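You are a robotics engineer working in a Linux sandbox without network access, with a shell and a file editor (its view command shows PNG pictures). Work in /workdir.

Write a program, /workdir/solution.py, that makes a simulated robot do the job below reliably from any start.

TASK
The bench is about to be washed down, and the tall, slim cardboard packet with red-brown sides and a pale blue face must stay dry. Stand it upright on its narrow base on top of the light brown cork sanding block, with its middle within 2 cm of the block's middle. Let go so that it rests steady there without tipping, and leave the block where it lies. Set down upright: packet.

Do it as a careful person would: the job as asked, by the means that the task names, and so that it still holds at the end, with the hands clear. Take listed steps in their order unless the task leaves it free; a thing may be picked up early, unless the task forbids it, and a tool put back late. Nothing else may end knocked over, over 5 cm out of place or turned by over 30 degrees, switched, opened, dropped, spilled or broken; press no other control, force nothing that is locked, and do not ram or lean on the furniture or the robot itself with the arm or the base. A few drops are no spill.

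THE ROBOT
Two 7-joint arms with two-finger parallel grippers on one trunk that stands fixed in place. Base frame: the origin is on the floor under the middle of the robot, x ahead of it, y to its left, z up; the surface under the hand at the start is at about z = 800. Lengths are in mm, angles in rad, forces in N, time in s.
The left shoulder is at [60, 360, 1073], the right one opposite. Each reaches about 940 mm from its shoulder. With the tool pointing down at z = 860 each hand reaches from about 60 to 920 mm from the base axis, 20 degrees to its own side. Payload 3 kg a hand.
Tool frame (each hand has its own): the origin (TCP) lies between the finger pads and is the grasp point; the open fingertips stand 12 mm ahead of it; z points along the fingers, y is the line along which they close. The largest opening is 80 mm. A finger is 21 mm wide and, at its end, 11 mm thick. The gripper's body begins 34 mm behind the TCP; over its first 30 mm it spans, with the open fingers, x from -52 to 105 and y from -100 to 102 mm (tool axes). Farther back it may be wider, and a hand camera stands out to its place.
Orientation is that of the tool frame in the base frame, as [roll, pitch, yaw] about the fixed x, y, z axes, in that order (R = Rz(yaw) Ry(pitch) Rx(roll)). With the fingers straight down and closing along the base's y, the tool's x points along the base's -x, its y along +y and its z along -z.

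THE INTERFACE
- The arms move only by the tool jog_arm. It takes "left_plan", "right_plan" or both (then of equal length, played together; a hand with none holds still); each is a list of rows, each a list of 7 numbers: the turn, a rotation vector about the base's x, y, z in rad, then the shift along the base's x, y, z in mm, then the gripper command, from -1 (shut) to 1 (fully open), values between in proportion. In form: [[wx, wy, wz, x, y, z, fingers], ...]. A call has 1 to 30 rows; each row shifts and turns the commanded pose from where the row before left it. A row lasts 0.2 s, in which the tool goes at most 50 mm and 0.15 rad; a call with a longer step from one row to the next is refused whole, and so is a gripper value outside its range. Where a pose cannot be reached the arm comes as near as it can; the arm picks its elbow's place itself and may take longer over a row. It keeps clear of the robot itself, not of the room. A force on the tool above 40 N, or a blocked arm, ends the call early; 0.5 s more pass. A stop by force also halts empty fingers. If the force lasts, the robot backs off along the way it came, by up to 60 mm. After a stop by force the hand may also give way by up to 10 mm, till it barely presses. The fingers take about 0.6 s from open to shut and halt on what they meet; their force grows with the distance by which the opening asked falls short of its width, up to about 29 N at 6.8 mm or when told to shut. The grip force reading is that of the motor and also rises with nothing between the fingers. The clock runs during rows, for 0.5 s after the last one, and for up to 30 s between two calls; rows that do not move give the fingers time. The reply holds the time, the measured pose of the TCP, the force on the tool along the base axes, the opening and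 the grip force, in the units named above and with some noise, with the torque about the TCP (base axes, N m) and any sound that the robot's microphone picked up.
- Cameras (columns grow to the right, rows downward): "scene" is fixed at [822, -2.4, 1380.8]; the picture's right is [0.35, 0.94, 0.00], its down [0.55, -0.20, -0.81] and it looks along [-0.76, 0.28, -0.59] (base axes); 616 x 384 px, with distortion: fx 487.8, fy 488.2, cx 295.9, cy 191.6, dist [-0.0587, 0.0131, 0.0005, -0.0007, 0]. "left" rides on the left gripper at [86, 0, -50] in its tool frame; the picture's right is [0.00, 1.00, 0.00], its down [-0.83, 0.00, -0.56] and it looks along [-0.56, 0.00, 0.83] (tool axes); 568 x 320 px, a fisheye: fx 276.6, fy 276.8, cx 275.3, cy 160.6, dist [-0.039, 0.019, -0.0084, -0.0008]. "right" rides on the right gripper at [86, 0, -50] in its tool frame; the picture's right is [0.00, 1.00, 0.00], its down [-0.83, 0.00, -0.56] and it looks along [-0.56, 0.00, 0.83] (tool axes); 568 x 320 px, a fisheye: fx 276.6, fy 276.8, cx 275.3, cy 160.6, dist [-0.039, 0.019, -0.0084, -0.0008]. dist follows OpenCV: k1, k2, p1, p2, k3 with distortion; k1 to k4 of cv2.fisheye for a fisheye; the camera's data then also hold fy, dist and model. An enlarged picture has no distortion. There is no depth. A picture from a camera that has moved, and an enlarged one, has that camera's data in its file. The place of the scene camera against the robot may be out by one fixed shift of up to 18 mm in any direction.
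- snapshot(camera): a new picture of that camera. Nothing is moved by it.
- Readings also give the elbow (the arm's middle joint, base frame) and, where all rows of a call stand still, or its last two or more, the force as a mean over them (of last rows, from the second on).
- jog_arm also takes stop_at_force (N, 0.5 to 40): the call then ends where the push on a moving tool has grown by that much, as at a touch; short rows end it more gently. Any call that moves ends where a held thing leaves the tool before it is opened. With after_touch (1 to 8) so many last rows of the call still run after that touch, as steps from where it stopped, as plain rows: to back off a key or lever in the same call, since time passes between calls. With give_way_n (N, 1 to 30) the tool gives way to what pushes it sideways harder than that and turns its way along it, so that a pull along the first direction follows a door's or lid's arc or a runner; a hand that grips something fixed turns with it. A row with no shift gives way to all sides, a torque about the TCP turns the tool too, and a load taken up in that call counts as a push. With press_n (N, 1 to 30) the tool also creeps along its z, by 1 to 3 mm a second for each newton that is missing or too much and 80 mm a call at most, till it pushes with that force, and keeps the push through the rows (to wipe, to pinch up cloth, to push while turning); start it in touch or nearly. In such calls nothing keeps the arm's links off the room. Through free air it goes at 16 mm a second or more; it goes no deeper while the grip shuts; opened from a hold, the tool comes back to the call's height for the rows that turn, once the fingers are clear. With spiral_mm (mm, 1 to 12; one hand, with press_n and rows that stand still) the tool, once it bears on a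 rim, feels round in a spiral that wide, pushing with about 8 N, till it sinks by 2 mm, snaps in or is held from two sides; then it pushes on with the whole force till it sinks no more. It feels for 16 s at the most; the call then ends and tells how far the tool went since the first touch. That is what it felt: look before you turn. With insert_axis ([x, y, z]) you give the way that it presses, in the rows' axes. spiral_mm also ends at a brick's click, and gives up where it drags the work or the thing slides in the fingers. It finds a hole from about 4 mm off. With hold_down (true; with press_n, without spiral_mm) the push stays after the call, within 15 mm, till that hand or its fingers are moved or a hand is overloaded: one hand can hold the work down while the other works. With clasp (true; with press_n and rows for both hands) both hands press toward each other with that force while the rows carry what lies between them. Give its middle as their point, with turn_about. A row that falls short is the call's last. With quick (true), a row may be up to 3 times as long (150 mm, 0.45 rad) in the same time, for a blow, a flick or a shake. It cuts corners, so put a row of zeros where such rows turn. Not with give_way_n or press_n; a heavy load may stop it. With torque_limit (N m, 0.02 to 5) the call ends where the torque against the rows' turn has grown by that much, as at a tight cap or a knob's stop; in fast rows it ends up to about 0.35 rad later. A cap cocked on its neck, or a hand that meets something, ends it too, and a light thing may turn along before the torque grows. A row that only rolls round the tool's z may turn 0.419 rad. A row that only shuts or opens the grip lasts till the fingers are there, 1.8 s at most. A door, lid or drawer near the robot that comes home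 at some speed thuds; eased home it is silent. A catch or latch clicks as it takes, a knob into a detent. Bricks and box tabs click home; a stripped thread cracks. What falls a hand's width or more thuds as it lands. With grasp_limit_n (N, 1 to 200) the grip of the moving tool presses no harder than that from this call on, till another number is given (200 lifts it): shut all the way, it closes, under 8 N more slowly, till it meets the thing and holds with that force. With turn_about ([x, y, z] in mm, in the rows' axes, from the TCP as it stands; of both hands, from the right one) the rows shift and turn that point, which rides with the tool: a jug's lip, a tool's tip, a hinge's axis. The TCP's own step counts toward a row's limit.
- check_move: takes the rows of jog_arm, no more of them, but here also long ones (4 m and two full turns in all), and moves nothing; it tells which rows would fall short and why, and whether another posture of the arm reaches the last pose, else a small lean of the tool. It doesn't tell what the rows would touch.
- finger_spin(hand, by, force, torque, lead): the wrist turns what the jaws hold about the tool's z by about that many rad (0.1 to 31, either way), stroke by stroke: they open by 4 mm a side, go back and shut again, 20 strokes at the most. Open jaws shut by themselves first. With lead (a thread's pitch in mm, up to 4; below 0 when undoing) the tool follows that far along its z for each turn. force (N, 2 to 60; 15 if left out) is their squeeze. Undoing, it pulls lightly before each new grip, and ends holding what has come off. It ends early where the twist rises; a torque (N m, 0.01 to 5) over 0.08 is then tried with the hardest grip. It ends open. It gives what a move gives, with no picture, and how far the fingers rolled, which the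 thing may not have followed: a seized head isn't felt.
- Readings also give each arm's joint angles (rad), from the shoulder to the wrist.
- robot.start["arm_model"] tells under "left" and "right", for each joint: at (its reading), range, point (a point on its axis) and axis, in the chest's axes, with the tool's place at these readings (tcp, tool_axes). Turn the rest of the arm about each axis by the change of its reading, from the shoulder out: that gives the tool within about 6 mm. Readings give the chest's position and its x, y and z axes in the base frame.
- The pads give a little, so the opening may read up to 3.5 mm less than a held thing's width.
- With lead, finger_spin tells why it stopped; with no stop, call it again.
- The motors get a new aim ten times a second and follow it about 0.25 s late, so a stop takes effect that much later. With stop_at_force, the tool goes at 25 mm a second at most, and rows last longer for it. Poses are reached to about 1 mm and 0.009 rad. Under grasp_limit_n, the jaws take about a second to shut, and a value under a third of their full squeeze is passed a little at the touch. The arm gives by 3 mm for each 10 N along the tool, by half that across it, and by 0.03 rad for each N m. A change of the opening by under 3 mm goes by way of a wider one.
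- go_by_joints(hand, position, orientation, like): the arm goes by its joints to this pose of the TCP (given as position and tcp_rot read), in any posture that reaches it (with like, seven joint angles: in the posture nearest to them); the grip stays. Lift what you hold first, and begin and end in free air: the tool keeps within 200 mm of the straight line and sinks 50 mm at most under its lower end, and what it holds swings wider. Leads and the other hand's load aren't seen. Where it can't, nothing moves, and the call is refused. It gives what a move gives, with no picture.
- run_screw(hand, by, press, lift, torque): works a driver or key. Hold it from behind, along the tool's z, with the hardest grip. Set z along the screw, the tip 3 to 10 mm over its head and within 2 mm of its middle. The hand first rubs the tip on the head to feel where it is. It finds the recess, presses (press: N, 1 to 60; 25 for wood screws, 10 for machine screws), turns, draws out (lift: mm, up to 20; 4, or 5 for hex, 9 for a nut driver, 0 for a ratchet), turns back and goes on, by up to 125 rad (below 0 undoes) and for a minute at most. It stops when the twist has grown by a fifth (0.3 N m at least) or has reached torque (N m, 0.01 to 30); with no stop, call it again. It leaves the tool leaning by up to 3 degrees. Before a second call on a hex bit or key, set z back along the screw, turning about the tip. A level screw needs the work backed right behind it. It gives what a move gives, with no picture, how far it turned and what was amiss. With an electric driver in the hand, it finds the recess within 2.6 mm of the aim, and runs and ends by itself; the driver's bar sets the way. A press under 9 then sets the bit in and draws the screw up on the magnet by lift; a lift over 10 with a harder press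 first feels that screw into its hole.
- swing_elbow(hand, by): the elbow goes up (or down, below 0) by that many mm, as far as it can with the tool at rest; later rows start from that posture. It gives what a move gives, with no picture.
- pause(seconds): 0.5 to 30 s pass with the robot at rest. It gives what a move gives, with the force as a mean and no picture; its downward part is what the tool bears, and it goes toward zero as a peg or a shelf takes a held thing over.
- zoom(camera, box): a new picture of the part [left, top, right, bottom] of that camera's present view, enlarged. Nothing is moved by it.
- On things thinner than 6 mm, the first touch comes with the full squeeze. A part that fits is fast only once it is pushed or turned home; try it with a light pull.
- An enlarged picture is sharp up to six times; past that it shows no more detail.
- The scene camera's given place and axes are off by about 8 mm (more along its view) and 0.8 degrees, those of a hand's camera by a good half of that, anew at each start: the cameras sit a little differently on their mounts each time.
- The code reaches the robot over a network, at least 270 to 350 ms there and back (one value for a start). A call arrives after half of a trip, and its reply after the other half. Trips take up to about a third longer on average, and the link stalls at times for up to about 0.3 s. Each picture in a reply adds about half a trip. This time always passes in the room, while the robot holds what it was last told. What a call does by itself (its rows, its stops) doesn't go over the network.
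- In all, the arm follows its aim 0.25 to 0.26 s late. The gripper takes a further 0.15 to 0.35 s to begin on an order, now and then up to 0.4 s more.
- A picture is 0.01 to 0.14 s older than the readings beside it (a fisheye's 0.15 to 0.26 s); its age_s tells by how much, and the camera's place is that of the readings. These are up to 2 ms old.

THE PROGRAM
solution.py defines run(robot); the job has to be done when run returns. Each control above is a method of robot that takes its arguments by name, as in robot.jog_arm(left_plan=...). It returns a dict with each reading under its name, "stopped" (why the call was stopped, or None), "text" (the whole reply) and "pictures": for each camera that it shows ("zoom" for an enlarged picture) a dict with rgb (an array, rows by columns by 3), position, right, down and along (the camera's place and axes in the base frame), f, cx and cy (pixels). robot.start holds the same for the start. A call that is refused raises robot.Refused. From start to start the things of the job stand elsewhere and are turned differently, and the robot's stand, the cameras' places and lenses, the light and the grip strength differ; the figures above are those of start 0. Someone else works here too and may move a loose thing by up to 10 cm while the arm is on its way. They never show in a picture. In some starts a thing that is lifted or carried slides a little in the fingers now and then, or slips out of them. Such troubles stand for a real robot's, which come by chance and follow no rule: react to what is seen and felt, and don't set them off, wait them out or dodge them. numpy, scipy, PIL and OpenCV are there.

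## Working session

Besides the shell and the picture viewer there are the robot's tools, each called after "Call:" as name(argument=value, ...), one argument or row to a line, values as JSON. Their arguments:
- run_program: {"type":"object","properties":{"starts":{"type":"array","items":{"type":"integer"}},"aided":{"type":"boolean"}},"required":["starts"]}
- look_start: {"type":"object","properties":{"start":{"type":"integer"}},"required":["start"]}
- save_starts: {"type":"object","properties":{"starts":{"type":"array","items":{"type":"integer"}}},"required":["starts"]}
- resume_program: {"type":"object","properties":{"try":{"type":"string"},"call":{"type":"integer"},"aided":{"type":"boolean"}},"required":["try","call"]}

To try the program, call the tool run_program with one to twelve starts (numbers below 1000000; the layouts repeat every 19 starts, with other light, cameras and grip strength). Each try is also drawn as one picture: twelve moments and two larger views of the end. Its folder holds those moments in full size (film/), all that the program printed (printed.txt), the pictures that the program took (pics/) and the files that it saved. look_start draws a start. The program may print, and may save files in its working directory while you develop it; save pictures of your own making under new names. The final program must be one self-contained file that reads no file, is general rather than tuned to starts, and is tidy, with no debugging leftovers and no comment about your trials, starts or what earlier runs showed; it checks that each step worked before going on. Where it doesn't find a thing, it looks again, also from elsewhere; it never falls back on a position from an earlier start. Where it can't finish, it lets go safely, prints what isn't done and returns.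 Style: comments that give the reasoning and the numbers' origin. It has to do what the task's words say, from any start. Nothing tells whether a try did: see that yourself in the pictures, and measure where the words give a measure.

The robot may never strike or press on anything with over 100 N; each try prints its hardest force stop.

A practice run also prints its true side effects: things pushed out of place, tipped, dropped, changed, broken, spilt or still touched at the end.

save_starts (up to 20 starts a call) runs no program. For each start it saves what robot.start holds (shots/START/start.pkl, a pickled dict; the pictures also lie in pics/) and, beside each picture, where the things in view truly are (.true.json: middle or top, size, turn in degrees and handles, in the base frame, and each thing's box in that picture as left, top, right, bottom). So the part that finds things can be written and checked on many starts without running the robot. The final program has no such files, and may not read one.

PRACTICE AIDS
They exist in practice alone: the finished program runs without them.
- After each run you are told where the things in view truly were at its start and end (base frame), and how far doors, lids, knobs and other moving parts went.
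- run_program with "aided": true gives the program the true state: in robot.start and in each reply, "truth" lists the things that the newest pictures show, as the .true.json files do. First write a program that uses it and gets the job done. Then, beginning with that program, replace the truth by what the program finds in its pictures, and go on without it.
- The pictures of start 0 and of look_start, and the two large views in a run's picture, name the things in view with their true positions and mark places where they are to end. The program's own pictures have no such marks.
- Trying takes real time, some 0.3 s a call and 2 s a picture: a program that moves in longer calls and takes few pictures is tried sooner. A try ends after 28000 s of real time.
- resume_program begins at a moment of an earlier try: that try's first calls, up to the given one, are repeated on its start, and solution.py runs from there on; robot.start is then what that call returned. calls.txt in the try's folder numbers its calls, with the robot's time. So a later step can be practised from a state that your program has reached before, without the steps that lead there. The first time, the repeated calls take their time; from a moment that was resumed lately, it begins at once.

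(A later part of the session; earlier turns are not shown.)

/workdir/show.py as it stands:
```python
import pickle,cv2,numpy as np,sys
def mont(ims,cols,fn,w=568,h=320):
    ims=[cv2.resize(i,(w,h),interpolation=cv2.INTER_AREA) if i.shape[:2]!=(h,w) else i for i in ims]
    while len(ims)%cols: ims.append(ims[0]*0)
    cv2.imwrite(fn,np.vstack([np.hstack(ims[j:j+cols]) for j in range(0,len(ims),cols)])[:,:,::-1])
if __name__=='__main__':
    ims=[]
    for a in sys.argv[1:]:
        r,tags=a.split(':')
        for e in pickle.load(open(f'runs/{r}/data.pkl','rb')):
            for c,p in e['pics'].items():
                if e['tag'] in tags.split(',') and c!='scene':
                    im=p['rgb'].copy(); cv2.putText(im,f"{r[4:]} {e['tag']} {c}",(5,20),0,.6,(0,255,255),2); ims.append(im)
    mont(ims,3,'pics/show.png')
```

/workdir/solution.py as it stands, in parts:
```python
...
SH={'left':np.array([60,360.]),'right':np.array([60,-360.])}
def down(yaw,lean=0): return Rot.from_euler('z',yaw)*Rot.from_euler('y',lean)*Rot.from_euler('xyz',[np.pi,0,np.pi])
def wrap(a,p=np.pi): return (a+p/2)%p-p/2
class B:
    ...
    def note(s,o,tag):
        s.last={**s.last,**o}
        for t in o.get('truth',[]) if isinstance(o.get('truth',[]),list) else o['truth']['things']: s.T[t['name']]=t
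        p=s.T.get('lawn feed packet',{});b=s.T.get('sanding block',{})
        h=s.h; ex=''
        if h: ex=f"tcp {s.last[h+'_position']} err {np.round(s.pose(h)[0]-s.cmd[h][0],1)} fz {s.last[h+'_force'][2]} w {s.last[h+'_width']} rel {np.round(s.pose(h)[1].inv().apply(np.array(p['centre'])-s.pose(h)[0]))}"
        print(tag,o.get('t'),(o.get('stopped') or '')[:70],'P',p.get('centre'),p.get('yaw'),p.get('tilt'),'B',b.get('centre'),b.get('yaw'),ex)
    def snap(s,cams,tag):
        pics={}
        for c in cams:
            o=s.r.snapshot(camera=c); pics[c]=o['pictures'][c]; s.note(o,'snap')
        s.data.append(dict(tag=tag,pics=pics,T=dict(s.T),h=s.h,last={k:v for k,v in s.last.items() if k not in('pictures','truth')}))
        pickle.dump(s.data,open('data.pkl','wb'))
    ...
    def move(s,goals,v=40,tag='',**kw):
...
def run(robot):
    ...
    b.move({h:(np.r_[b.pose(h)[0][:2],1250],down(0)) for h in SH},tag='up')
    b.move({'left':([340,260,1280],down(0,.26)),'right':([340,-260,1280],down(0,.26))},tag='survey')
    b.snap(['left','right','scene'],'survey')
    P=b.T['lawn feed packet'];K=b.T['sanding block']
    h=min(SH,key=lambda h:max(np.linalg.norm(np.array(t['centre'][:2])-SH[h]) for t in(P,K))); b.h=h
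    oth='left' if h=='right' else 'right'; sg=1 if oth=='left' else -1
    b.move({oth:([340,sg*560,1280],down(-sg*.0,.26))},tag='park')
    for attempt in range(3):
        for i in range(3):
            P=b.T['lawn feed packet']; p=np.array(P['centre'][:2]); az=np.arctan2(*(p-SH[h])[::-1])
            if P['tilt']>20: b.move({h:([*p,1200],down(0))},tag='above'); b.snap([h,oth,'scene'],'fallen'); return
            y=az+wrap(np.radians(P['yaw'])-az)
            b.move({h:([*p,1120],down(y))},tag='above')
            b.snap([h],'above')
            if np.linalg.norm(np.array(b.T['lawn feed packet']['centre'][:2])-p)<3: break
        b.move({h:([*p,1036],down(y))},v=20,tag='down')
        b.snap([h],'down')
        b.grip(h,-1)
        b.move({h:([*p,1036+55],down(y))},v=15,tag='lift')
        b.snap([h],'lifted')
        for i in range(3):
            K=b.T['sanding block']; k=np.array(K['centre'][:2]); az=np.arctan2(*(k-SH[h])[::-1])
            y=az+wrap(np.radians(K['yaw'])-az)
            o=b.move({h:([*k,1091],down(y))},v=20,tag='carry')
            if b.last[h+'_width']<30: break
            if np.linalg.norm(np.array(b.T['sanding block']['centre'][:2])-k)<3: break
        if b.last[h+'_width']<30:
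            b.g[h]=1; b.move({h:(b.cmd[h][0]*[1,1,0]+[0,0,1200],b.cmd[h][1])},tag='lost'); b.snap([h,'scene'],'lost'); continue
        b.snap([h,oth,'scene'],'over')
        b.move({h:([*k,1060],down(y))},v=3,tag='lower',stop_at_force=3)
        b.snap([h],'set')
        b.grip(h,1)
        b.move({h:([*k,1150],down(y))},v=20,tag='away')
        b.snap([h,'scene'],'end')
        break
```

View /workdir/pics/show.png

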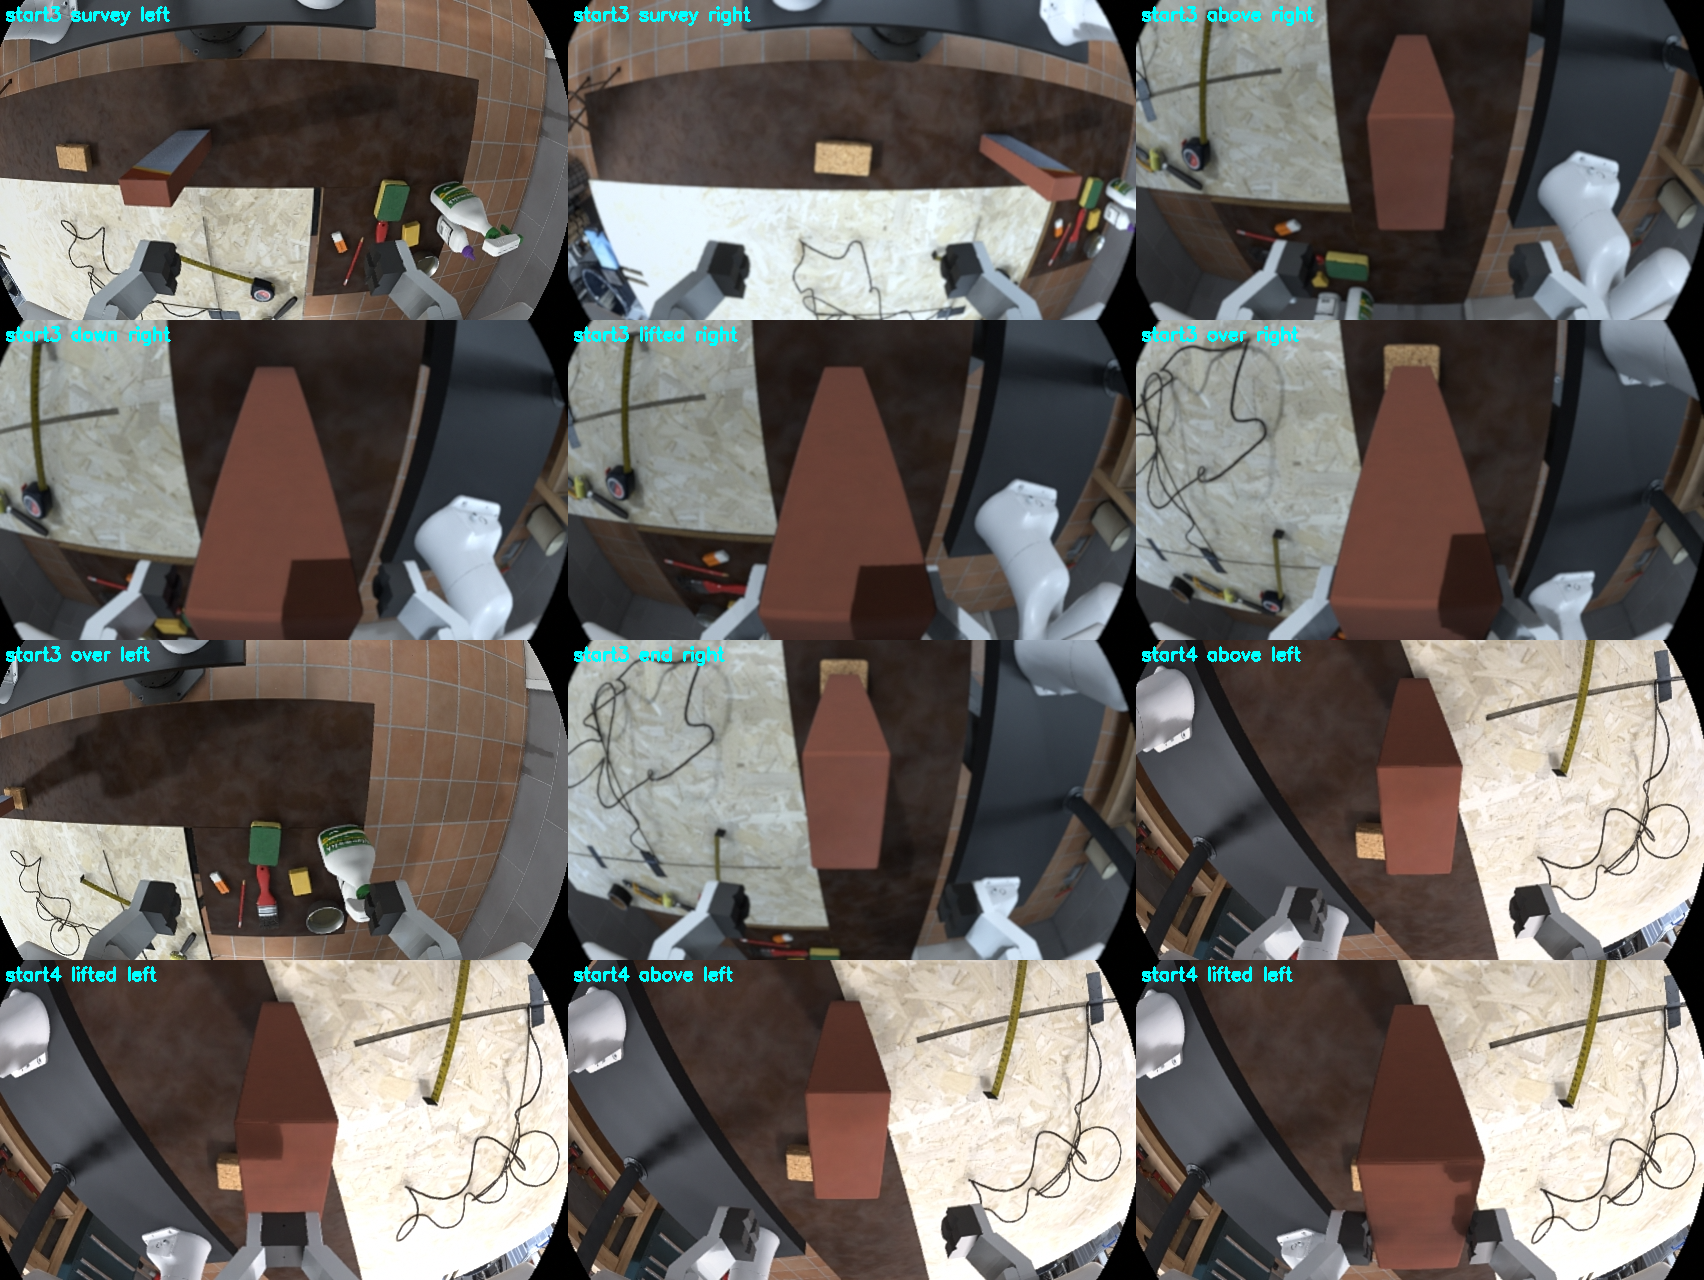

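```bash
cd /workdir; python3 - <<'E'
s=open('solution.py').read()
s=s.replace("b.get('yaw'),ex)","b.get('yaw'),ex,file=open('log.txt','a'))")
s=s.replace("(o.get('stopped') or '')[:70]","(o.get('stopped') or '')[:70],[k for k in o if 'reach' in k]")
s=s.replace("""        for i in range(3):
            K=b.T['sanding block']; k""","""        K=b.T['sanding block']; k=np.array(K['centre'][:2]); az=np.arctan2(*(k-SH[h])[::-1]); y=az+wrap(np.radians(K['yaw'])-az)
        n=np.array([-np.sin(y),np.cos(y)]); n*=np.sign(n@(p-k))
        if b.last[h+'_width']>30:
            b.move({h:([*(k+85*n),1091],down(y))},v=20,tag='stage'); b.snap([h],'stage')
        for i in range(3):
            if b.last[h+'_width']<30: break
            if b.T['lawn feed packet']['centre'][2]<966: b.move({h:(b.cmd[h][0]+[0,0,30],b.cmd[h][1])},tag='higher')
            K=b.T['sanding block']; k""")
s=s.replace("o=b.move({h:([*k,1091],down(y))},v=20,tag='carry')","o=b.move({h:([*k,b.cmd[h][0][2]],down(y))},v=20,tag='carry',stop_at_force=3)")
s=s.replace("([*k,1060],down(y))},v=3","([*k,1060],down(y))},v=4")
open('solution.py','w').write(s)
E
cp solution.py collect1.py
```

```text
(no output)
```

Call:
run_program(
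  starts=[0,1,2,9,10,11,12,13,14,15,16,17],
  aided=true,
)

```text
start 0: the program ran to its end; ended at 38 s after 25 calls; force stops 0; side effects: none; picture: runs/004_start0/film.png
truly, at the start (base frame, mm): lawn feed packet middle [292.0, 183.0, 931.0], turned -139.0 degrees; sanding block middle [374.0, 83.0, 815.0], turned 179.0 degrees; measuring tape hook middle [720.0, 41.0, 817.0], slid to 50.0 (shut 0.0, open 50.0); sponge middle [629.0, 590.0, 816.0]
truly, at the end (base frame, mm): lawn feed packet middle [374.0, 83.0, 961.0], turned 179.0 degrees; sanding block middle [374.0, 83.0, 815.0], turned 179.0 degrees
truly, parts that move: measuring tape hook slides from 0 (shut) to 50 (open) mm: 50 at the start, 50 to 50 on the way, 50 at the end; measuring tape slides from 0 (shut) to 50 (open) mm: 50 at the start, 50 to 50 on the way, 50 at the end

start 1: the program ran to its end; ended at 40 s after 25 calls; force stops 0; side effects: none; picture: runs/004_start1/film.png
truly, at the start (base frame, mm): lawn feed packet middle [315.0, 25.0, 931.0], turned -156.0 degrees; sanding block middle [409.0, -225.0, 815.0], turned 19.0 degrees; measuring tape hook middle [720.0, 41.0, 817.0], slid to 50.0 (shut 0.0, open 50.0); measuring tape middle [745.0, 99.0, 817.0], slid to 50.0 (shut 0.0, open 50.0); measuring tape middle [763.0, 146.0, 817.0], slid to 50.0 (shut 0.0, open 50.0); measuring tape middle [781.0, 193.0, 817.0], slid to 50.0 (shut 0.0, open 50.0); measuring tape middle [799.0, 239.0, 817.0], slid to 44.0 (shut 0.0, open 50.0); tape measure middle [842.0, 277.0, 817.0], turned -111.0 degrees
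truly, at the end (base frame, mm): lawn feed packet middle [410.0, -225.0, 961.0], turned -161.0 degrees; sanding block middle [409.0, -225.0, 815.0], turned 19.0 degrees; spray bottle trigger middle [502.0, 802.0, 1025.0], turned to -0.0 degrees (shut 0.0, open 20.0)
truly, parts that move: measuring tape hook slides from 0 (shut) to 50 (open) mm: 50 at the start, 50 to 50 on the way, 50 at the end; measuring tape slides from 0 (shut) to 50 (open) mm: 50 at the start, 44 to 50 on the way, 44 at the end; spray bottle trigger turns from 0 (shut) to 20 (open) degrees: -0 at the start, -0 to -0 on the way, -0 at the end

start 2: the program ran to its end; ended at 43 s after 25 calls; force stops 0; side effects: none; picture: runs/004_start2/film.png
truly, at the start (base frame, mm): lawn feed packet middle [298.0, -49.0, 931.0], turned -85.0 degrees; sanding block middle [468.0, -311.0, 815.0], turned 68.0 degrees
truly, at the end (base frame, mm): lawn feed packet middle [469.0, -311.0, 961.0], turned -112.0 degrees; sanding block middle [468.0, -311.0, 815.0], turned 68.0 degrees; spray bottle trigger middle [487.0, 701.0, 1025.0], turned to -0.0 degrees (shut 0.0, open 20.0); spray bottle middle [494.0, 665.0, 935.0], turned -80.0 degrees
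truly, parts that move: spray bottle trigger turns from 0 (shut) to 20 (open) degrees: -0 at the start, -0 to -0 on the way, -0 at the end; measuring tape hook slides from 0 (shut) to 50 (open) mm: 50 at the start, 50 to 50 on the way, 50 at the end

start 9: the program ran to its end; ended at 40 s after 25 calls; force stops 0; side effects: none; picture: runs/004_start9/film.png
truly, at the start (base frame, mm): lawn feed packet middle [394.0, 55.0, 931.0], turned -71.0 degrees; sanding block middle [479.0, -145.0, 815.0], turned 70.0 degrees; measuring tape middle [763.0, 96.0, 817.0], slid to 50.0 (shut 0.0, open 50.0); measuring tape middle [745.0, 49.0, 817.0], slid to 50.0 (shut 0.0, open 50.0); measuring tape middle [781.0, 142.0, 817.0], slid to 50.0 (shut 0.0, open 50.0); measuring tape middle [799.0, 189.0, 817.0], slid to 44.0 (shut 0.0, open 50.0); measuring tape hook middle [720.0, -9.0, 817.0], slid to 50.0 (shut 0.0, open 50.0); eraser middle [682.0, 425.0, 806.0], turned -155.0 degrees; tape measure middle [842.0, 226.0, 817.0], turned -111.0 degrees
truly, at the end (base frame, mm): lawn feed packet middle [479.0, -144.0, 961.0], turned -110.0 degrees; sanding block middle [479.0, -145.0, 815.0], turned 70.0 degrees; measuring tape hook middle [720.0, -9.0, 817.0], slid to 50.0 (shut 0.0, open 50.0)
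truly, parts that move: measuring tape slides from 0 (shut) to 50 (open) mm: 50 at the start, 44 to 50 on the way, 50 at the end; measuring tape hook slides from 0 (shut) to 50 (open) mm: 50 at the start, 50 to 50 on the way, 50 at the end; spray bottle trigger turns from 0 (shut) to 20 (open) degrees: -0 at the start, -0 to -0 on the way, -0 at the end

start 10: the program ran to its end; ended at 69 s after 45 calls; force stops 0; side effects: none; picture: runs/004_start10/film.png
truly, at the start (base frame, mm): lawn feed packet middle [314.0, 111.0, 931.0], turned 104.0 degrees; sanding block middle [300.0, -40.0, 815.0], turned 25.0 degrees; measuring tape hook middle [720.0, -59.0, 817.0], slid to 50.0 (shut 0.0, open 50.0); measuring tape middle [745.0, -1.0, 817.0], slid to 50.0 (shut 0.0, open 50.0); measuring tape middle [763.0, 46.0, 817.0], slid to 50.0 (shut 0.0, open 50.0); eraser middle [613.0, 375.0, 806.0], turned -155.0 degrees; measuring tape middle [781.0, 92.0, 817.0], slid to 50.0 (shut 0.0, open 50.0); sponge middle [493.0, 490.0, 816.0]
truly, at the end (base frame, mm): lawn feed packet middle [300.0, -41.0, 961.0], turned -155.0 degrees; sanding block middle [300.0, -40.0, 815.0], turned 25.0 degrees
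truly, parts that move: measuring tape hook slides from 0 (shut) to 50 (open) mm: 50 at the start, 50 to 50 on the way, 50 at the end; measuring tape slides from 0 (shut) to 50 (open) mm: 50 at the start, 50 to 50 on the way, 50 at the end

start 11: the program ran to its end; ended at 41 s after 25 calls; force stops 0; side effects: none; picture: runs/004_start11/film.png
truly, at the start (base frame, mm): lawn feed packet middle [487.0, 335.0, 931.0], turned -168.0 degrees; sanding block middle [365.0, -16.0, 815.0], turned -40.0 degrees; measuring tape hook middle [720.0, 41.0, 817.0], slid to 50.0 (shut 0.0, open 50.0); measuring tape middle [745.0, 99.0, 817.0], slid to 50.0 (shut 0.0, open 50.0); twisted wire middle [900.0, -144.0, 840.0]; measuring tape middle [763.0, 146.0, 817.0], slid to 50.0 (shut 0.0, open 50.0); sponge middle [540.0, 590.0, 816.0]; eraser middle [660.0, 475.0, 806.0], turned -155.0 degrees; measuring tape middle [781.0, 193.0, 817.0], slid to 50.0 (shut 0.0, open 50.0); spray bottle trigger middle [513.0, 802.0, 1025.0], turned to -0.0 degrees (shut 0.0, open 20.0)
truly, at the end (base frame, mm): lawn feed packet middle [365.0, -16.0, 961.0], turned 140.0 degrees; sanding block middle [365.0, -16.0, 815.0], turned -40.0 degrees
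truly, parts that move: measuring tape hook slides from 0 (shut) to 50 (open) mm: 50 at the start, 50 to 50 on the way, 50 at the end; measuring tape slides from 0 (shut) to 50 (open) mm: 50 at the start, 44 to 50 on the way, 50 at the end; spray bottle trigger turns from 0 (shut) to 20 (open) degrees: -0 at the start, -0 to -0 on the way, -0 at the end; tape release button slides from 0 (shut) to 3 (open) mm: -0 at the start, -0 to -0 on the way, -0 at the end

start 12: the program ran to its end; ended at 41 s after 25 calls; force stops 0; side effects: none; picture: runs/004_start12/film.png
truly, at the start (base frame, mm): lawn feed packet middle [401.0, 9.0, 931.0], turned 71.0 degrees; sanding block middle [477.0, -253.0, 815.0], turned -132.0 degrees; measuring tape hook middle [720.0, 41.0, 817.0], slid to 50.0 (shut 0.0, open 50.0); measuring tape middle [745.0, 99.0, 817.0], slid to 50.0 (shut 0.0, open 50.0); measuring tape middle [763.0, 146.0, 817.0], slid to 50.0 (shut 0.0, open 50.0); measuring tape middle [781.0, 193.0, 817.0], slid to 50.0 (shut 0.0, open 50.0); measuring tape middle [799.0, 239.0, 817.0], slid to 44.0 (shut 0.0, open 50.0)
truly, at the end (base frame, mm): lawn feed packet middle [478.0, -253.0, 961.0], turned 48.0 degrees; sanding block middle [477.0, -253.0, 815.0], turned -132.0 degrees
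truly, parts that move: measuring tape hook slides from 0 (shut) to 50 (open) mm: 50 at the start, 50 to 50 on the way, 50 at the end; measuring tape slides from 0 (shut) to 50 (open) mm: 50 at the start, 44 to 50 on the way, 50 at the end; spray bottle trigger turns from 0 (shut) to 20 (open) degrees: -0 at the start, -0 to -0 on the way, -0 at the end

start 13: the program ran to its end; ended at 56 s after 35 calls; force stops 0; side effects: none; picture: runs/004_start13/film.png
truly, at the start (base frame, mm): lawn feed packet middle [329.0, -100.0, 931.0], turned -56.0 degrees; sanding block middle [320.0, -4.0, 815.0], turned -10.0 degrees; measuring tape middle [731.0, 93.0, 817.0], slid to 50.0 (shut 0.0, open 50.0); measuring tape middle [749.0, 139.0, 817.0], slid to 44.0 (shut 0.0, open 50.0); measuring tape middle [713.0, 46.0, 817.0], slid to 50.0 (shut 0.0, open 50.0); measuring tape middle [695.0, -1.0, 817.0], slid to 50.0 (shut 0.0, open 50.0); tape measure middle [792.0, 177.0, 817.0], turned -111.0 degrees; eraser middle [639.0, 375.0, 806.0], turned -155.0 degrees; measuring tape hook middle [670.0, -59.0, 817.0], slid to 50.0 (shut 0.0, open 50.0); pencil middle [714.0, 425.0, 804.0], turned 172.0 degrees
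truly, at the end (base frame, mm): lawn feed packet middle [321.0, -3.0, 961.0], turned 170.0 degrees; sanding block middle [320.0, -4.0, 815.0], turned -10.0 degrees; spray bottle trigger middle [503.0, 702.0, 1025.0], turned to -0.0 degrees (shut 0.0, open 20.0); spray bottle middle [510.0, 665.0, 935.0], turned -80.0 degrees
truly, parts that move: measuring tape slides from 0 (shut) to 50 (open) mm: 50 at the start, 44 to 50 on the way, 50 at the end; measuring tape hook slides from 0 (shut) to 50 (open) mm: 50 at the start, 50 to 50 on the way, 50 at the end; spray bottle trigger turns from 0 (shut) to 20 (open) degrees: -0 at the start, -0 to -0 on the way, -0 at the end

start 14: the program ran to its end; ended at 40 s after 25 calls; force stops 0; side effects: none; picture: runs/004_start14/film.png
truly, at the start (base frame, mm): lawn feed packet middle [491.0, 197.0, 931.0], turned -164.0 degrees; sanding block middle [404.0, -93.0, 815.0], turned -58.0 degrees; eraser middle [648.0, 425.0, 806.0], turned -155.0 degrees; measuring tape middle [799.0, 189.0, 817.0], slid to 44.0 (shut 0.0, open 50.0); pencil middle [723.0, 475.0, 804.0], turned 172.0 degrees; sponge middle [528.0, 540.0, 816.0]; measuring tape middle [781.0, 142.0, 817.0], slid to 50.0 (shut 0.0, open 50.0); tape measure middle [842.0, 226.0, 817.0], turned -111.0 degrees; measuring tape middle [763.0, 96.0, 817.0], slid to 50.0 (shut 0.0, open 50.0); paint brush middle [698.0, 540.0, 808.0], turned 4.0 degrees; measuring tape middle [745.0, 49.0, 817.0], slid to 50.0 (shut 0.0, open 50.0); measuring tape hook middle [720.0, -9.0, 817.0], slid to 50.0 (shut 0.0, open 50.0); beeswax block middle [638.0, 625.0, 811.0], turned -168.0 degrees
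truly, at the end (base frame, mm): lawn feed packet middle [404.0, -93.0, 961.0], turned 122.0 degrees; sanding block middle [404.0, -93.0, 815.0], turned -58.0 degrees
truly, parts that move: measuring tape slides from 0 (shut) to 50 (open) mm: 44 at the start, 44 to 50 on the way, 50 at the end; measuring tape hook slides from 0 (shut) to 50 (open) mm: 50 at the start, 50 to 50 on the way, 50 at the end

start 15: the program ran to its end; ended at 39 s after 25 calls; force stops 0; side effects: none; picture: runs/004_start15/film.png
truly, at the start (base frame, mm): lawn feed packet middle [291.0, 58.0, 931.0], turned -118.0 degrees; sanding block middle [454.0, -44.0, 815.0], turned 92.0 degrees; measuring tape middle [781.0, 192.0, 817.0], slid to 50.0 (shut 0.0, open 50.0); measuring tape middle [799.0, 239.0, 817.0], slid to 44.0 (shut 0.0, open 50.0); measuring tape middle [763.0, 146.0, 817.0], slid to 50.0 (shut 0.0, open 50.0); measuring tape middle [745.0, 99.0, 817.0], slid to 50.0 (shut 0.0, open 50.0); tape measure middle [842.0, 276.0, 817.0], turned -111.0 degrees; eraser middle [668.0, 475.0, 806.0], turned -155.0 degrees; measuring tape hook middle [720.0, 41.0, 817.0], slid to 50.0 (shut 0.0, open 50.0); pencil middle [743.0, 525.0, 804.0], turned 172.0 degrees
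truly, at the end (base frame, mm): lawn feed packet middle [454.0, -44.0, 961.0], turned -88.0 degrees; sanding block middle [454.0, -44.0, 815.0], turned 92.0 degrees; spray bottle trigger middle [533.0, 801.0, 1025.0], turned to -0.0 degrees (shut 0.0, open 20.0); measuring tape hook middle [720.0, 41.0, 817.0], slid to 50.0 (shut 0.0, open 50.0)
truly, parts that move: measuring tape slides from 0 (shut) to 50 (open) mm: 50 at the start, 44 to 50 on the way, 50 at the end; measuring tape hook slides from 0 (shut) to 50 (open) mm: 50 at the start, 50 to 50 on the way, 50 at the end; spray bottle trigger turns from 0 (shut) to 20 (open) degrees: -0 at the start, -0 to -0 on the way, -0 at the end

start 16: the program ran to its end; ended at 63 s after 37 calls; force stops 0; side effects: none; picture: runs/004_start16/film.png
truly, at the start (base frame, mm): lawn feed packet middle [542.0, 221.0, 931.0], turned -130.0 degrees; sanding block middle [693.0, -290.0, 815.0], turned -98.0 degrees
truly, at the end (base frame, mm): lawn feed packet middle [693.0, -290.0, 961.0], turned -98.0 degrees; sanding block middle [693.0, -290.0, 815.0], turned -98.0 degrees; spray bottle trigger middle [673.0, 652.0, 1025.0], turned to -0.0 degrees (shut 0.0, open 20.0); measuring tape hook middle [920.0, -109.0, 817.0], slid to 50.0 (shut 0.0, open 50.0)
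truly, parts that move: spray bottle trigger turns from 0 (shut) to 20 (open) degrees: -0 at the start, -0 to -0 on the way, -0 at the end; measuring tape hook slides from 0 (shut) to 50 (open) mm: 50 at the start, 50 to 50 on the way, 50 at the end; measuring tape slides from 0 (shut) to 50 (open) mm: 50 at the start, 50 to 50 on the way, 50 at the end

start 17: the program ran to its end; ended at 39 s after 25 calls; force stops 0; side effects: none; picture: runs/004_start17/film.png
truly, at the start (base frame, mm): lawn feed packet middle [452.0, -23.0, 931.0], turned 82.0 degrees; sanding block middle [408.0, -183.0, 815.0], turned -88.0 degrees; measuring tape middle [745.0, 49.0, 817.0], slid to 50.0 (shut 0.0, open 50.0); measuring tape middle [763.0, 96.0, 817.0], slid to 50.0 (shut 0.0, open 50.0); measuring tape hook middle [720.0, -9.0, 817.0], slid to 50.0 (shut 0.0, open 50.0); measuring tape middle [781.0, 143.0, 817.0], slid to 50.0 (shut 0.0, open 50.0); measuring tape middle [799.0, 189.0, 817.0], slid to 44.0 (shut 0.0, open 50.0); tape measure middle [842.0, 227.0, 817.0], turned -111.0 degrees
truly, at the end (base frame, mm): lawn feed packet middle [407.0, -185.0, 961.0], turned 92.0 degrees; sanding block middle [408.0, -183.0, 815.0], turned -88.0 degrees
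truly, parts that move: measuring tape slides from 0 (shut) to 50 (open) mm: 50 at the start, 44 to 50 on the way, 50 at the end; measuring tape hook slides from 0 (shut) to 50 (open) mm: 50 at the start, 50 to 50 on the way, 50 at the end; spray bottle trigger turns from 0 (shut) to 20 (open) degrees: -0 at the start, -0 to -0 on the way, -0 at the end
```

```bash
cd /workdir; for s in 10 13 16; do echo == $s; grep -v '^snap' runs/004_start$s/log.txt | sed -E 's/stopped in row//; s/\.0([],])/\1/g; s/B \[[^]]*\] [-0-9.]*//; s/  +/ /g; s/the held thing left the tool; the comm[a-z]*/LEFT/' | cut -c1-190 | grep -vE '^(start|up|survey|park|grip|away|down)'; done; grep -h '^survey' runs/00[34]*/log.txt | wc -l; grep -h "^carry" runs/004*/log.txt | grep stopped | cut -c1-120
```

```text
== 10
above 13.2 [] P [314, 111, 931] 104.0 0 tcp [313.9, 110.9, 1120.1] err [-0.1 -0.1 0.1] fz -0.6 w 80.0 rel [ 0. -0. 189.]
lift 20.7 7 (left hand): LEFT [] P [316, 111, 931] 104.0 0 tcp [313.6, 111.1, 1091.9] err [0. 0. 0.] fz -0.5 w 0.0 rel [ -0. 2. 161.]
lost 23.3 [] P [316, 111, 931] 104.0 0 tcp [313.8, 111.9, 1199.7] err [ 0.2 0.8 -0.3] fz -0.3 w 80.0 rel [ -0. 1. 269.]
above 26.4 [] P [316, 111, 931] 104.0 0 tcp [316.3, 111.2, 1119.4] err [ 0.3 0.2 -0.6] fz 0.6 w 80.0 rel [ 1. -0. 188.]
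lift 35.5 7 (left hand): LEFT [] P [322, 112, 931] 102.0 1 tcp [316, 111.1, 1090.7] err [0. 0. 0.] fz 0.4 w 0.0 rel [ -1. 6. 160.]
lost 38.1 [] P [320, 111, 931] 102.0 0 tcp [315.8, 110.9, 1200] err [-0.2 -0.2 0. ] fz -0.3 w 79.7 rel [ 0. 3. 269.]
above 41.1 [] P [320, 111, 931] 102.0 0 tcp [319.6, 111.4, 1120.3] err [-0.4 0.4 0.3] fz -0.6 w 79.7 rel [ -1. 0. 189.]
lift 49.2 [] P [320, 112, 985] 102.0 0 tcp [319.8, 111.6, 1090.3] err [-0.2 0.6 -0.7] fz -5.3 w 39.9 rel [ 0. 0. 105.]
stage 54.0 [] P [264, 37, 986] -155.0 0 tcp [264, 37.2, 1091] err [-0.1 0.2 0. ] fz -5.4 w 39.9 rel [ 0. -0. 105.]
carry 59.1 [] P [300, -41, 986] -155.0 0 tcp [300.5, -40.8, 1091.3] err [ 0.5 -0.8 0.3] fz -5.9 w 39.9 rel [ 1. 0. 105.]
lower 63.5 9 (left hand): the force on the tool changed by as much [] P [300, -41, 961] -155.0 0 tcp [300.2, -40.4, 1065.9] err [0. 0. 0.] fz -4.1 w 39.9 rel [ 0. -0. 105.]
== 13
above 14.4 [] P [329, -100, 931] -56.0 0 tcp [330.1, -100.1, 1120.2] err [ 1.1 -0.1 0.2] fz 0.6 w 80.2 rel [ -1. 1. 189.]
lift 22.1 [] P [328, -102, 931] -56.0 0 tcp [330.1, -100, 1091] err [1.1 0. 0. ] fz 0.2 w 0.1 rel [ 0. 3. 160.]
lost 24.8 [] P [328, -102, 931] -56.0 0 tcp [329.6, -100.4, 1200.3] err [ 0.6 -0.4 0.3] fz 1.0 w 79.9 rel [ -0. 2. 269.]
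above 27.8 [] P [328, -102, 931] -56.0 0 tcp [329.2, -102.3, 1120.6] err [ 1.2 -0.3 0.6] fz 0.0 w 79.9 rel [ -1. 1. 190.]
lift 35.5 [] P [328, -102, 986] -56.0 0 tcp [328.4, -101.9, 1091] err [0.4 0.1 0. ] fz -5.3 w 40.2 rel [ -0. 0. 105.]
stage 41.0 [] P [306, -87, 986] 170.0 0 tcp [306, -87.7, 1091.4] err [0.8 0. 0.4] fz -4.5 w 40.2 rel [ -0. 1. 105.]
carry 46.1 [] P [321, -4, 986] 170.0 0 tcp [320.8, -3.8, 1090.9] err [ 0.8 0.2 -0.1] fz -4.4 w 40.2 rel [ -1. -0. 105.]
lower 50.3 9 (right hand): the force on the tool changed by as muc [] P [321, -4, 961] 170.0 0 tcp [320.7, -3.8, 1066.3] err [0. 0. 0.] fz -3.1 w 40.2 rel [ -1. -0. 105.]
== 16
above 14.3 [] P [542, 221, 931] -130.0 0 tcp [541, 221.9, 1120.5] err [-1. 0.9 0.5] fz -0.4 w 80.0 rel [ -1. -1. 190.]
lift 22.7 [] P [542, 222, 985] -130.0 0 tcp [541.3, 222.2, 1091] err [-0.7 1.2 0. ] fz -5.3 w 39.9 rel [ -0. -1. 106.]
stage 27.1 15 (right hand): LEFT [] P [562, 79, 931] -121.0 0 tcp [571.5, -7, 1092.2] err [0. 0. 0.] fz -0.7 w 0.0 rel [-73. 46. 161.]
lost 29.8 [] P [562, 79, 931] -121.0 0 tcp [572, -6, 1199.6] err [ 0.5 1. -0.4] fz -0.1 w 79.8 rel [-71. 47. 269.]
above 33.1 [] P [562, 79, 931] -121.0 0 tcp [561.7, 81, 1119.8] err [-0.3 2. -0.2] fz -0.2 w 79.8 rel [ 2. -1. 189.]
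lift 41.2 [] P [561, 79, 986] -121.0 0 tcp [562.2, 80.4, 1089.9] err [ 0.2 1.4 -1.1] fz -4.8 w 39.8 rel [ 2. 0. 104.]
stage 47.2 [] P [609, -278, 986] -98.0 0 tcp [609, -276.8, 1090.1] err [ 0.2 1.4 -0.9] fz -4.7 w 39.8 rel [ 1. -1. 104.]
carry 52.3 [] P [693, -290, 981] -98.0 0 tcp [693.4, -288.7, 1089.3] err [ 0.4 1.3 -1.7] fz -5.1 w 39.8 rel [ 2. 0. 108.]
lower 56.6 8 (right hand): the force on the tool changed by as muc [] P [693, -290, 961] -98.0 0 tcp [693.3, -288.7, 1069.2] err [0. 0. 0.] fz -2.7 w 39.8 rel [ 1. 0. 108.]
12
```

```bash
cd /workdir; python3 show.py 004_start0:survey 004_start2:survey 004_start10:survey 004_start11:survey 004_start13:survey,stage 004_start16:survey,stage 003_start6:survey 003_start8:survey
```

```text
(no output)
```

View /workdir/pics/show.png

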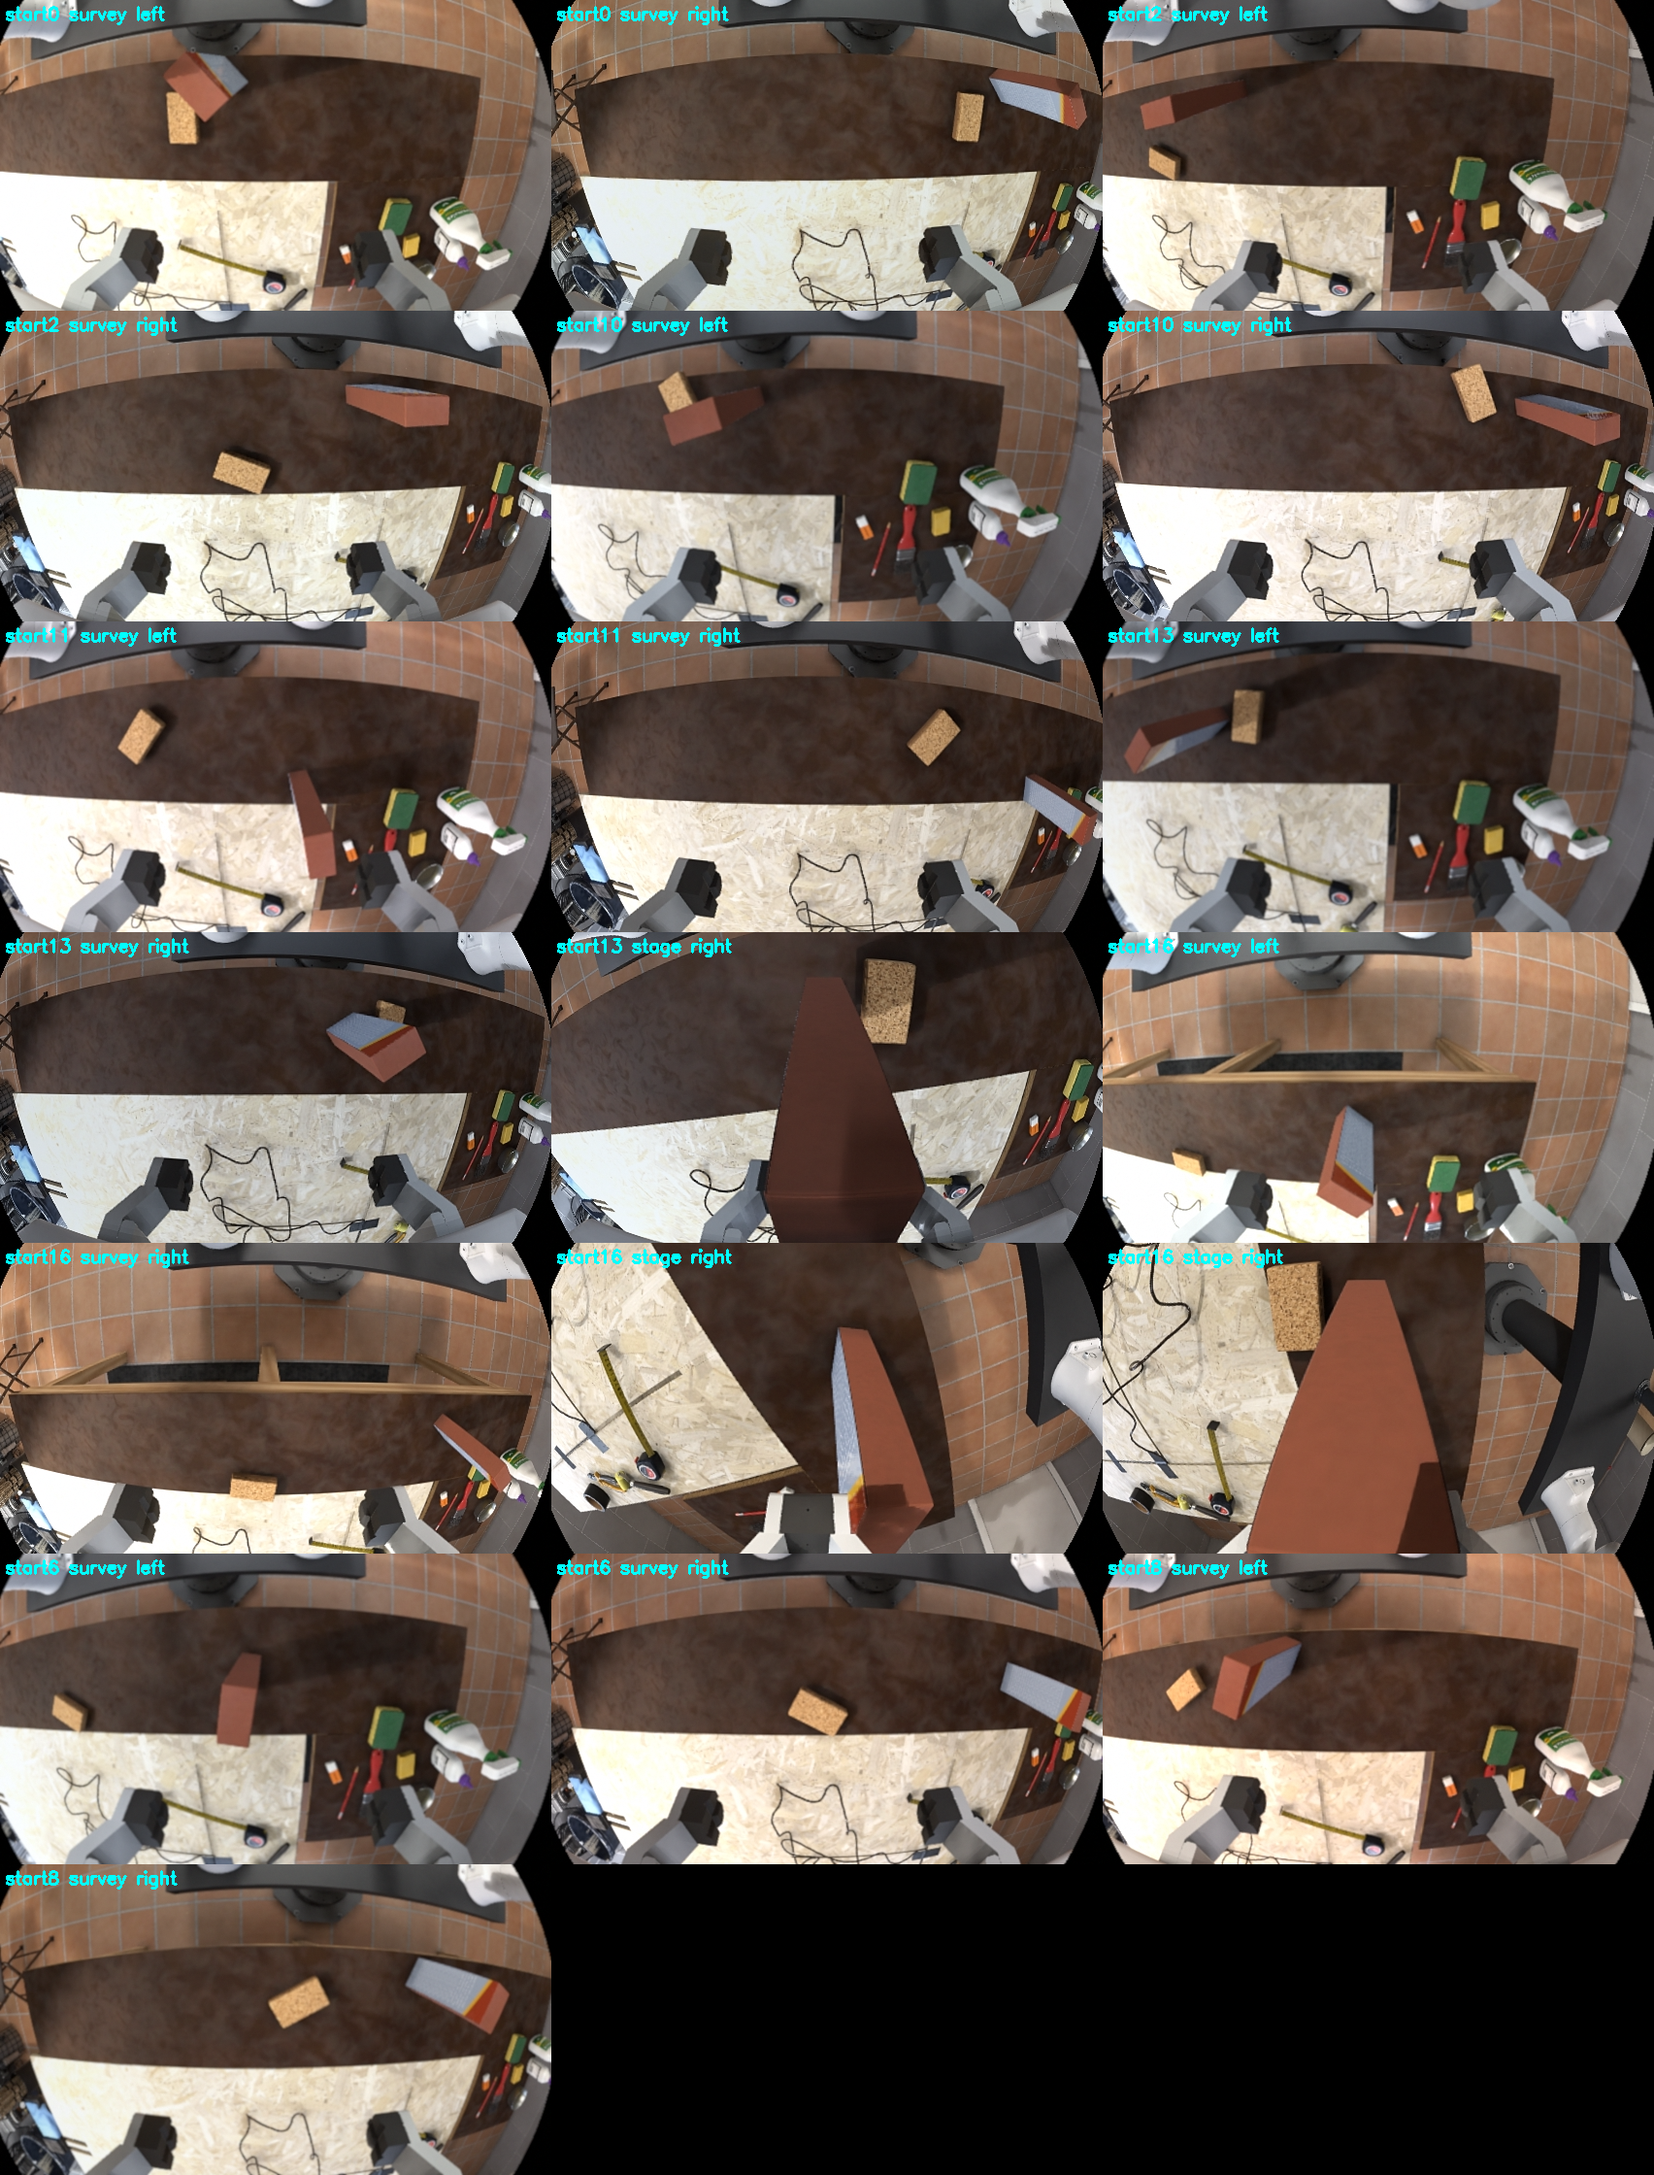

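```bash
cd /workdir; cat > stats.py <<'E'
import pickle,glob,cv2,numpy as np
from scipy.spatial.transform import Rotation as Rot
def proj(p,X):
    c=(X-p['position'])@np.array([p['right'],p['down'],p['along']]).T
    k=p['dist']
    if p['model']=='fisheye':
        r=np.hypot(c[...,0],c[...,1])+1e-9; t=np.arctan2(r,c[...,2]); t2=t*t
        s=t*(1+t2*(k[0]+t2*(k[1]+t2*(k[2]+t2*k[3]))))/r; x,y=c[...,0]*s,c[...,1]*s
    else:
        x,y=c[...,0]/c[...,2],c[...,1]/c[...,2]; r2=x*x+y*y; s=1+r2*(k[0]+r2*k[1]); x,y=x*s,y*s
    return np.stack([p['f']*x+p['cx'],p['fy']*y+p['cy']],-1)
def samp(p,X):
    uv=np.round(proj(p,X)).astype(int); h,w=p['rgb'].shape[:2]
    ok=(uv[:,0]>=0)&(uv[:,0]<w)&(uv[:,1]>=0)&(uv[:,1]<h)
    if ok.sum()<10: return None
    return np.median(cv2.blur(p['rgb'].astype(np.float32),(3,3))[uv[ok,1],uv[ok,0]],0)
rng=np.random.default_rng(0); U=rng.uniform(-.7,.7,(100,3))
S={}
for f in sorted(glob.glob('runs/00[34]*/data.pkl')):
    for e in pickle.load(open(f,'rb')):
        if e['tag'] not in('survey','above','stage','lifted'): continue
        for c,p in e['pics'].items():
            P=e['T']['lawn feed packet'];K=e['T']['sanding block']; R=Rot.from_euler('z',P['yaw'],degrees=True).as_matrix(); hs=np.array(P['size'])/2
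            loc=(p['position']-P['centre'])@R; D={}
            for name,ax in(('side',0),('blue',1),('top',2)):
                sg=np.sign(loc[ax]) if ax<2 else 1
                if (loc[ax]*sg-hs[ax])/np.linalg.norm(loc)<.15: continue
                Q=U.copy(); Q[:,ax]=sg
                if ax==1: Q[:,2]=Q[:,2]*.8-.2
                D[name]=samp(p,P['centre']+(Q*hs)@R.T)
            if e['tag']=='survey':
                Q=U.copy();Q[:,2]=1; D['cork']=samp(p,K['centre']+(Q*np.array(K['size'])/2)@Rot.from_euler('z',K['yaw'],degrees=True).as_matrix().T)
                D['bench']=samp(p,np.c_[K['centre'][0]-30+U[:,0]*60,U[:,1]*500,800+0*U[:,0]])
                D['ply']=samp(p,np.c_[K['centre'][0]+300+U[:,0]*60,U[:,1]*300-100,800+0*U[:,0]])
                if c!='scene': D['floor']=samp(p,np.c_[100+U[:,0]*60,np.sign(U[:,1])*(300+abs(U[:,1])*700),0*U[:,0]])
            for k,v in D.items():
                if v is not None: S.setdefault((k,c=='scene'),[]).append(v)
W=np.full((900,900,3),255,np.uint8)
col=dict(side=(0,0,255),top=(255,0,255),blue=(255,0,0),cork=(0,160,255),bench=(0,0,0),ply=(0,200,0),floor=(128,128,128))
for (k,sc),v in sorted(S.items()):
    v=np.log(np.array(v)+4); u=v[:,0]-v[:,1]; w=v[:,1]-v[:,2]
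    print(k,sc,len(v),'R/G',np.percentile(u,[0,10,50,90,100]).round(2),'G/B',np.percentile(w,[0,10,50,90,100]).round(2),'R',np.exp(np.percentile(v[:,0],[0,10,50,90,100])).round())
    for a,b in zip(u,w): cv2.circle(W,(int(200+a*800),int(600-b*800)),4,col[k],1 if sc else -1)
cv2.imwrite('pics/show.png',cv2.resize(W,None,fx=.7,fy=.7,interpolation=cv2.INTER_AREA))
E
python3 stats.py
```

```text
bench False 36 R/G [0.18 0.21 0.28 0.35 0.42] G/B [0.08 0.1  0.16 0.23 0.29] R [ 52.  60.  73.  90. 102.]
bench True 18 R/G [0.16 0.21 0.27 0.31 0.36] G/B [0.02 0.1  0.16 0.22 0.23] R [ 51.  58.  67.  78. 105.]
blue False 25 R/G [-0.14 -0.1  -0.05  0.    0.24] G/B [-0.18 -0.16 -0.1  -0.05  0.02] R [ 78.  85. 105. 162. 181.]
blue True 18 R/G [-0.19 -0.14 -0.07 -0.02  0.05] G/B [-0.22 -0.18 -0.12 -0.07  0.  ] R [ 74.  97. 144. 179. 250.]
cork False 36 R/G [0.15 0.2  0.24 0.27 0.48] G/B [0.17 0.29 0.35 0.39 0.4 ] R [111. 182. 216. 242. 258.]
cork True 18 R/G [0.13 0.19 0.23 0.27 0.3 ] G/B [0.24 0.3  0.36 0.38 0.42] R [158. 173. 212. 236. 245.]
floor False 36 R/G [0.11 0.17 0.21 0.25 0.31] G/B [0.07 0.11 0.16 0.21 0.23] R [ 66.  92. 131. 153. 181.]
ply False 36 R/G [-0.06  0.01  0.04  0.07  0.08] G/B [0.01 0.05 0.09 0.13 0.17] R [158. 183. 224. 250. 258.]
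ply True 8 R/G [-0.06 -0.    0.05  0.15  0.27] G/B [0.01 0.02 0.09 0.12 0.13] R [ 98. 151. 203. 233. 249.]
side False 93 R/G [0.41 0.47 0.5  0.54 0.58] G/B [0.14 0.16 0.22 0.27 0.29] R [ 63.  70. 105. 148. 172.]
side True 12 R/G [-0.14 -0.03  0.24  0.42  0.44] G/B [-0.19 -0.16  0.1   0.16  0.21] R [ 41.  66.  96. 171. 183.]
top False 70 R/G [0.39 0.46 0.5  0.53 0.58] G/B [0.12 0.15 0.2  0.24 0.27] R [ 61. 107. 144. 166. 185.]
top True 17 R/G [0.06 0.32 0.52 0.87 0.92] G/B [0.01 0.08 0.2  0.4  0.48] R [ 78. 102. 133. 180. 252.]
```

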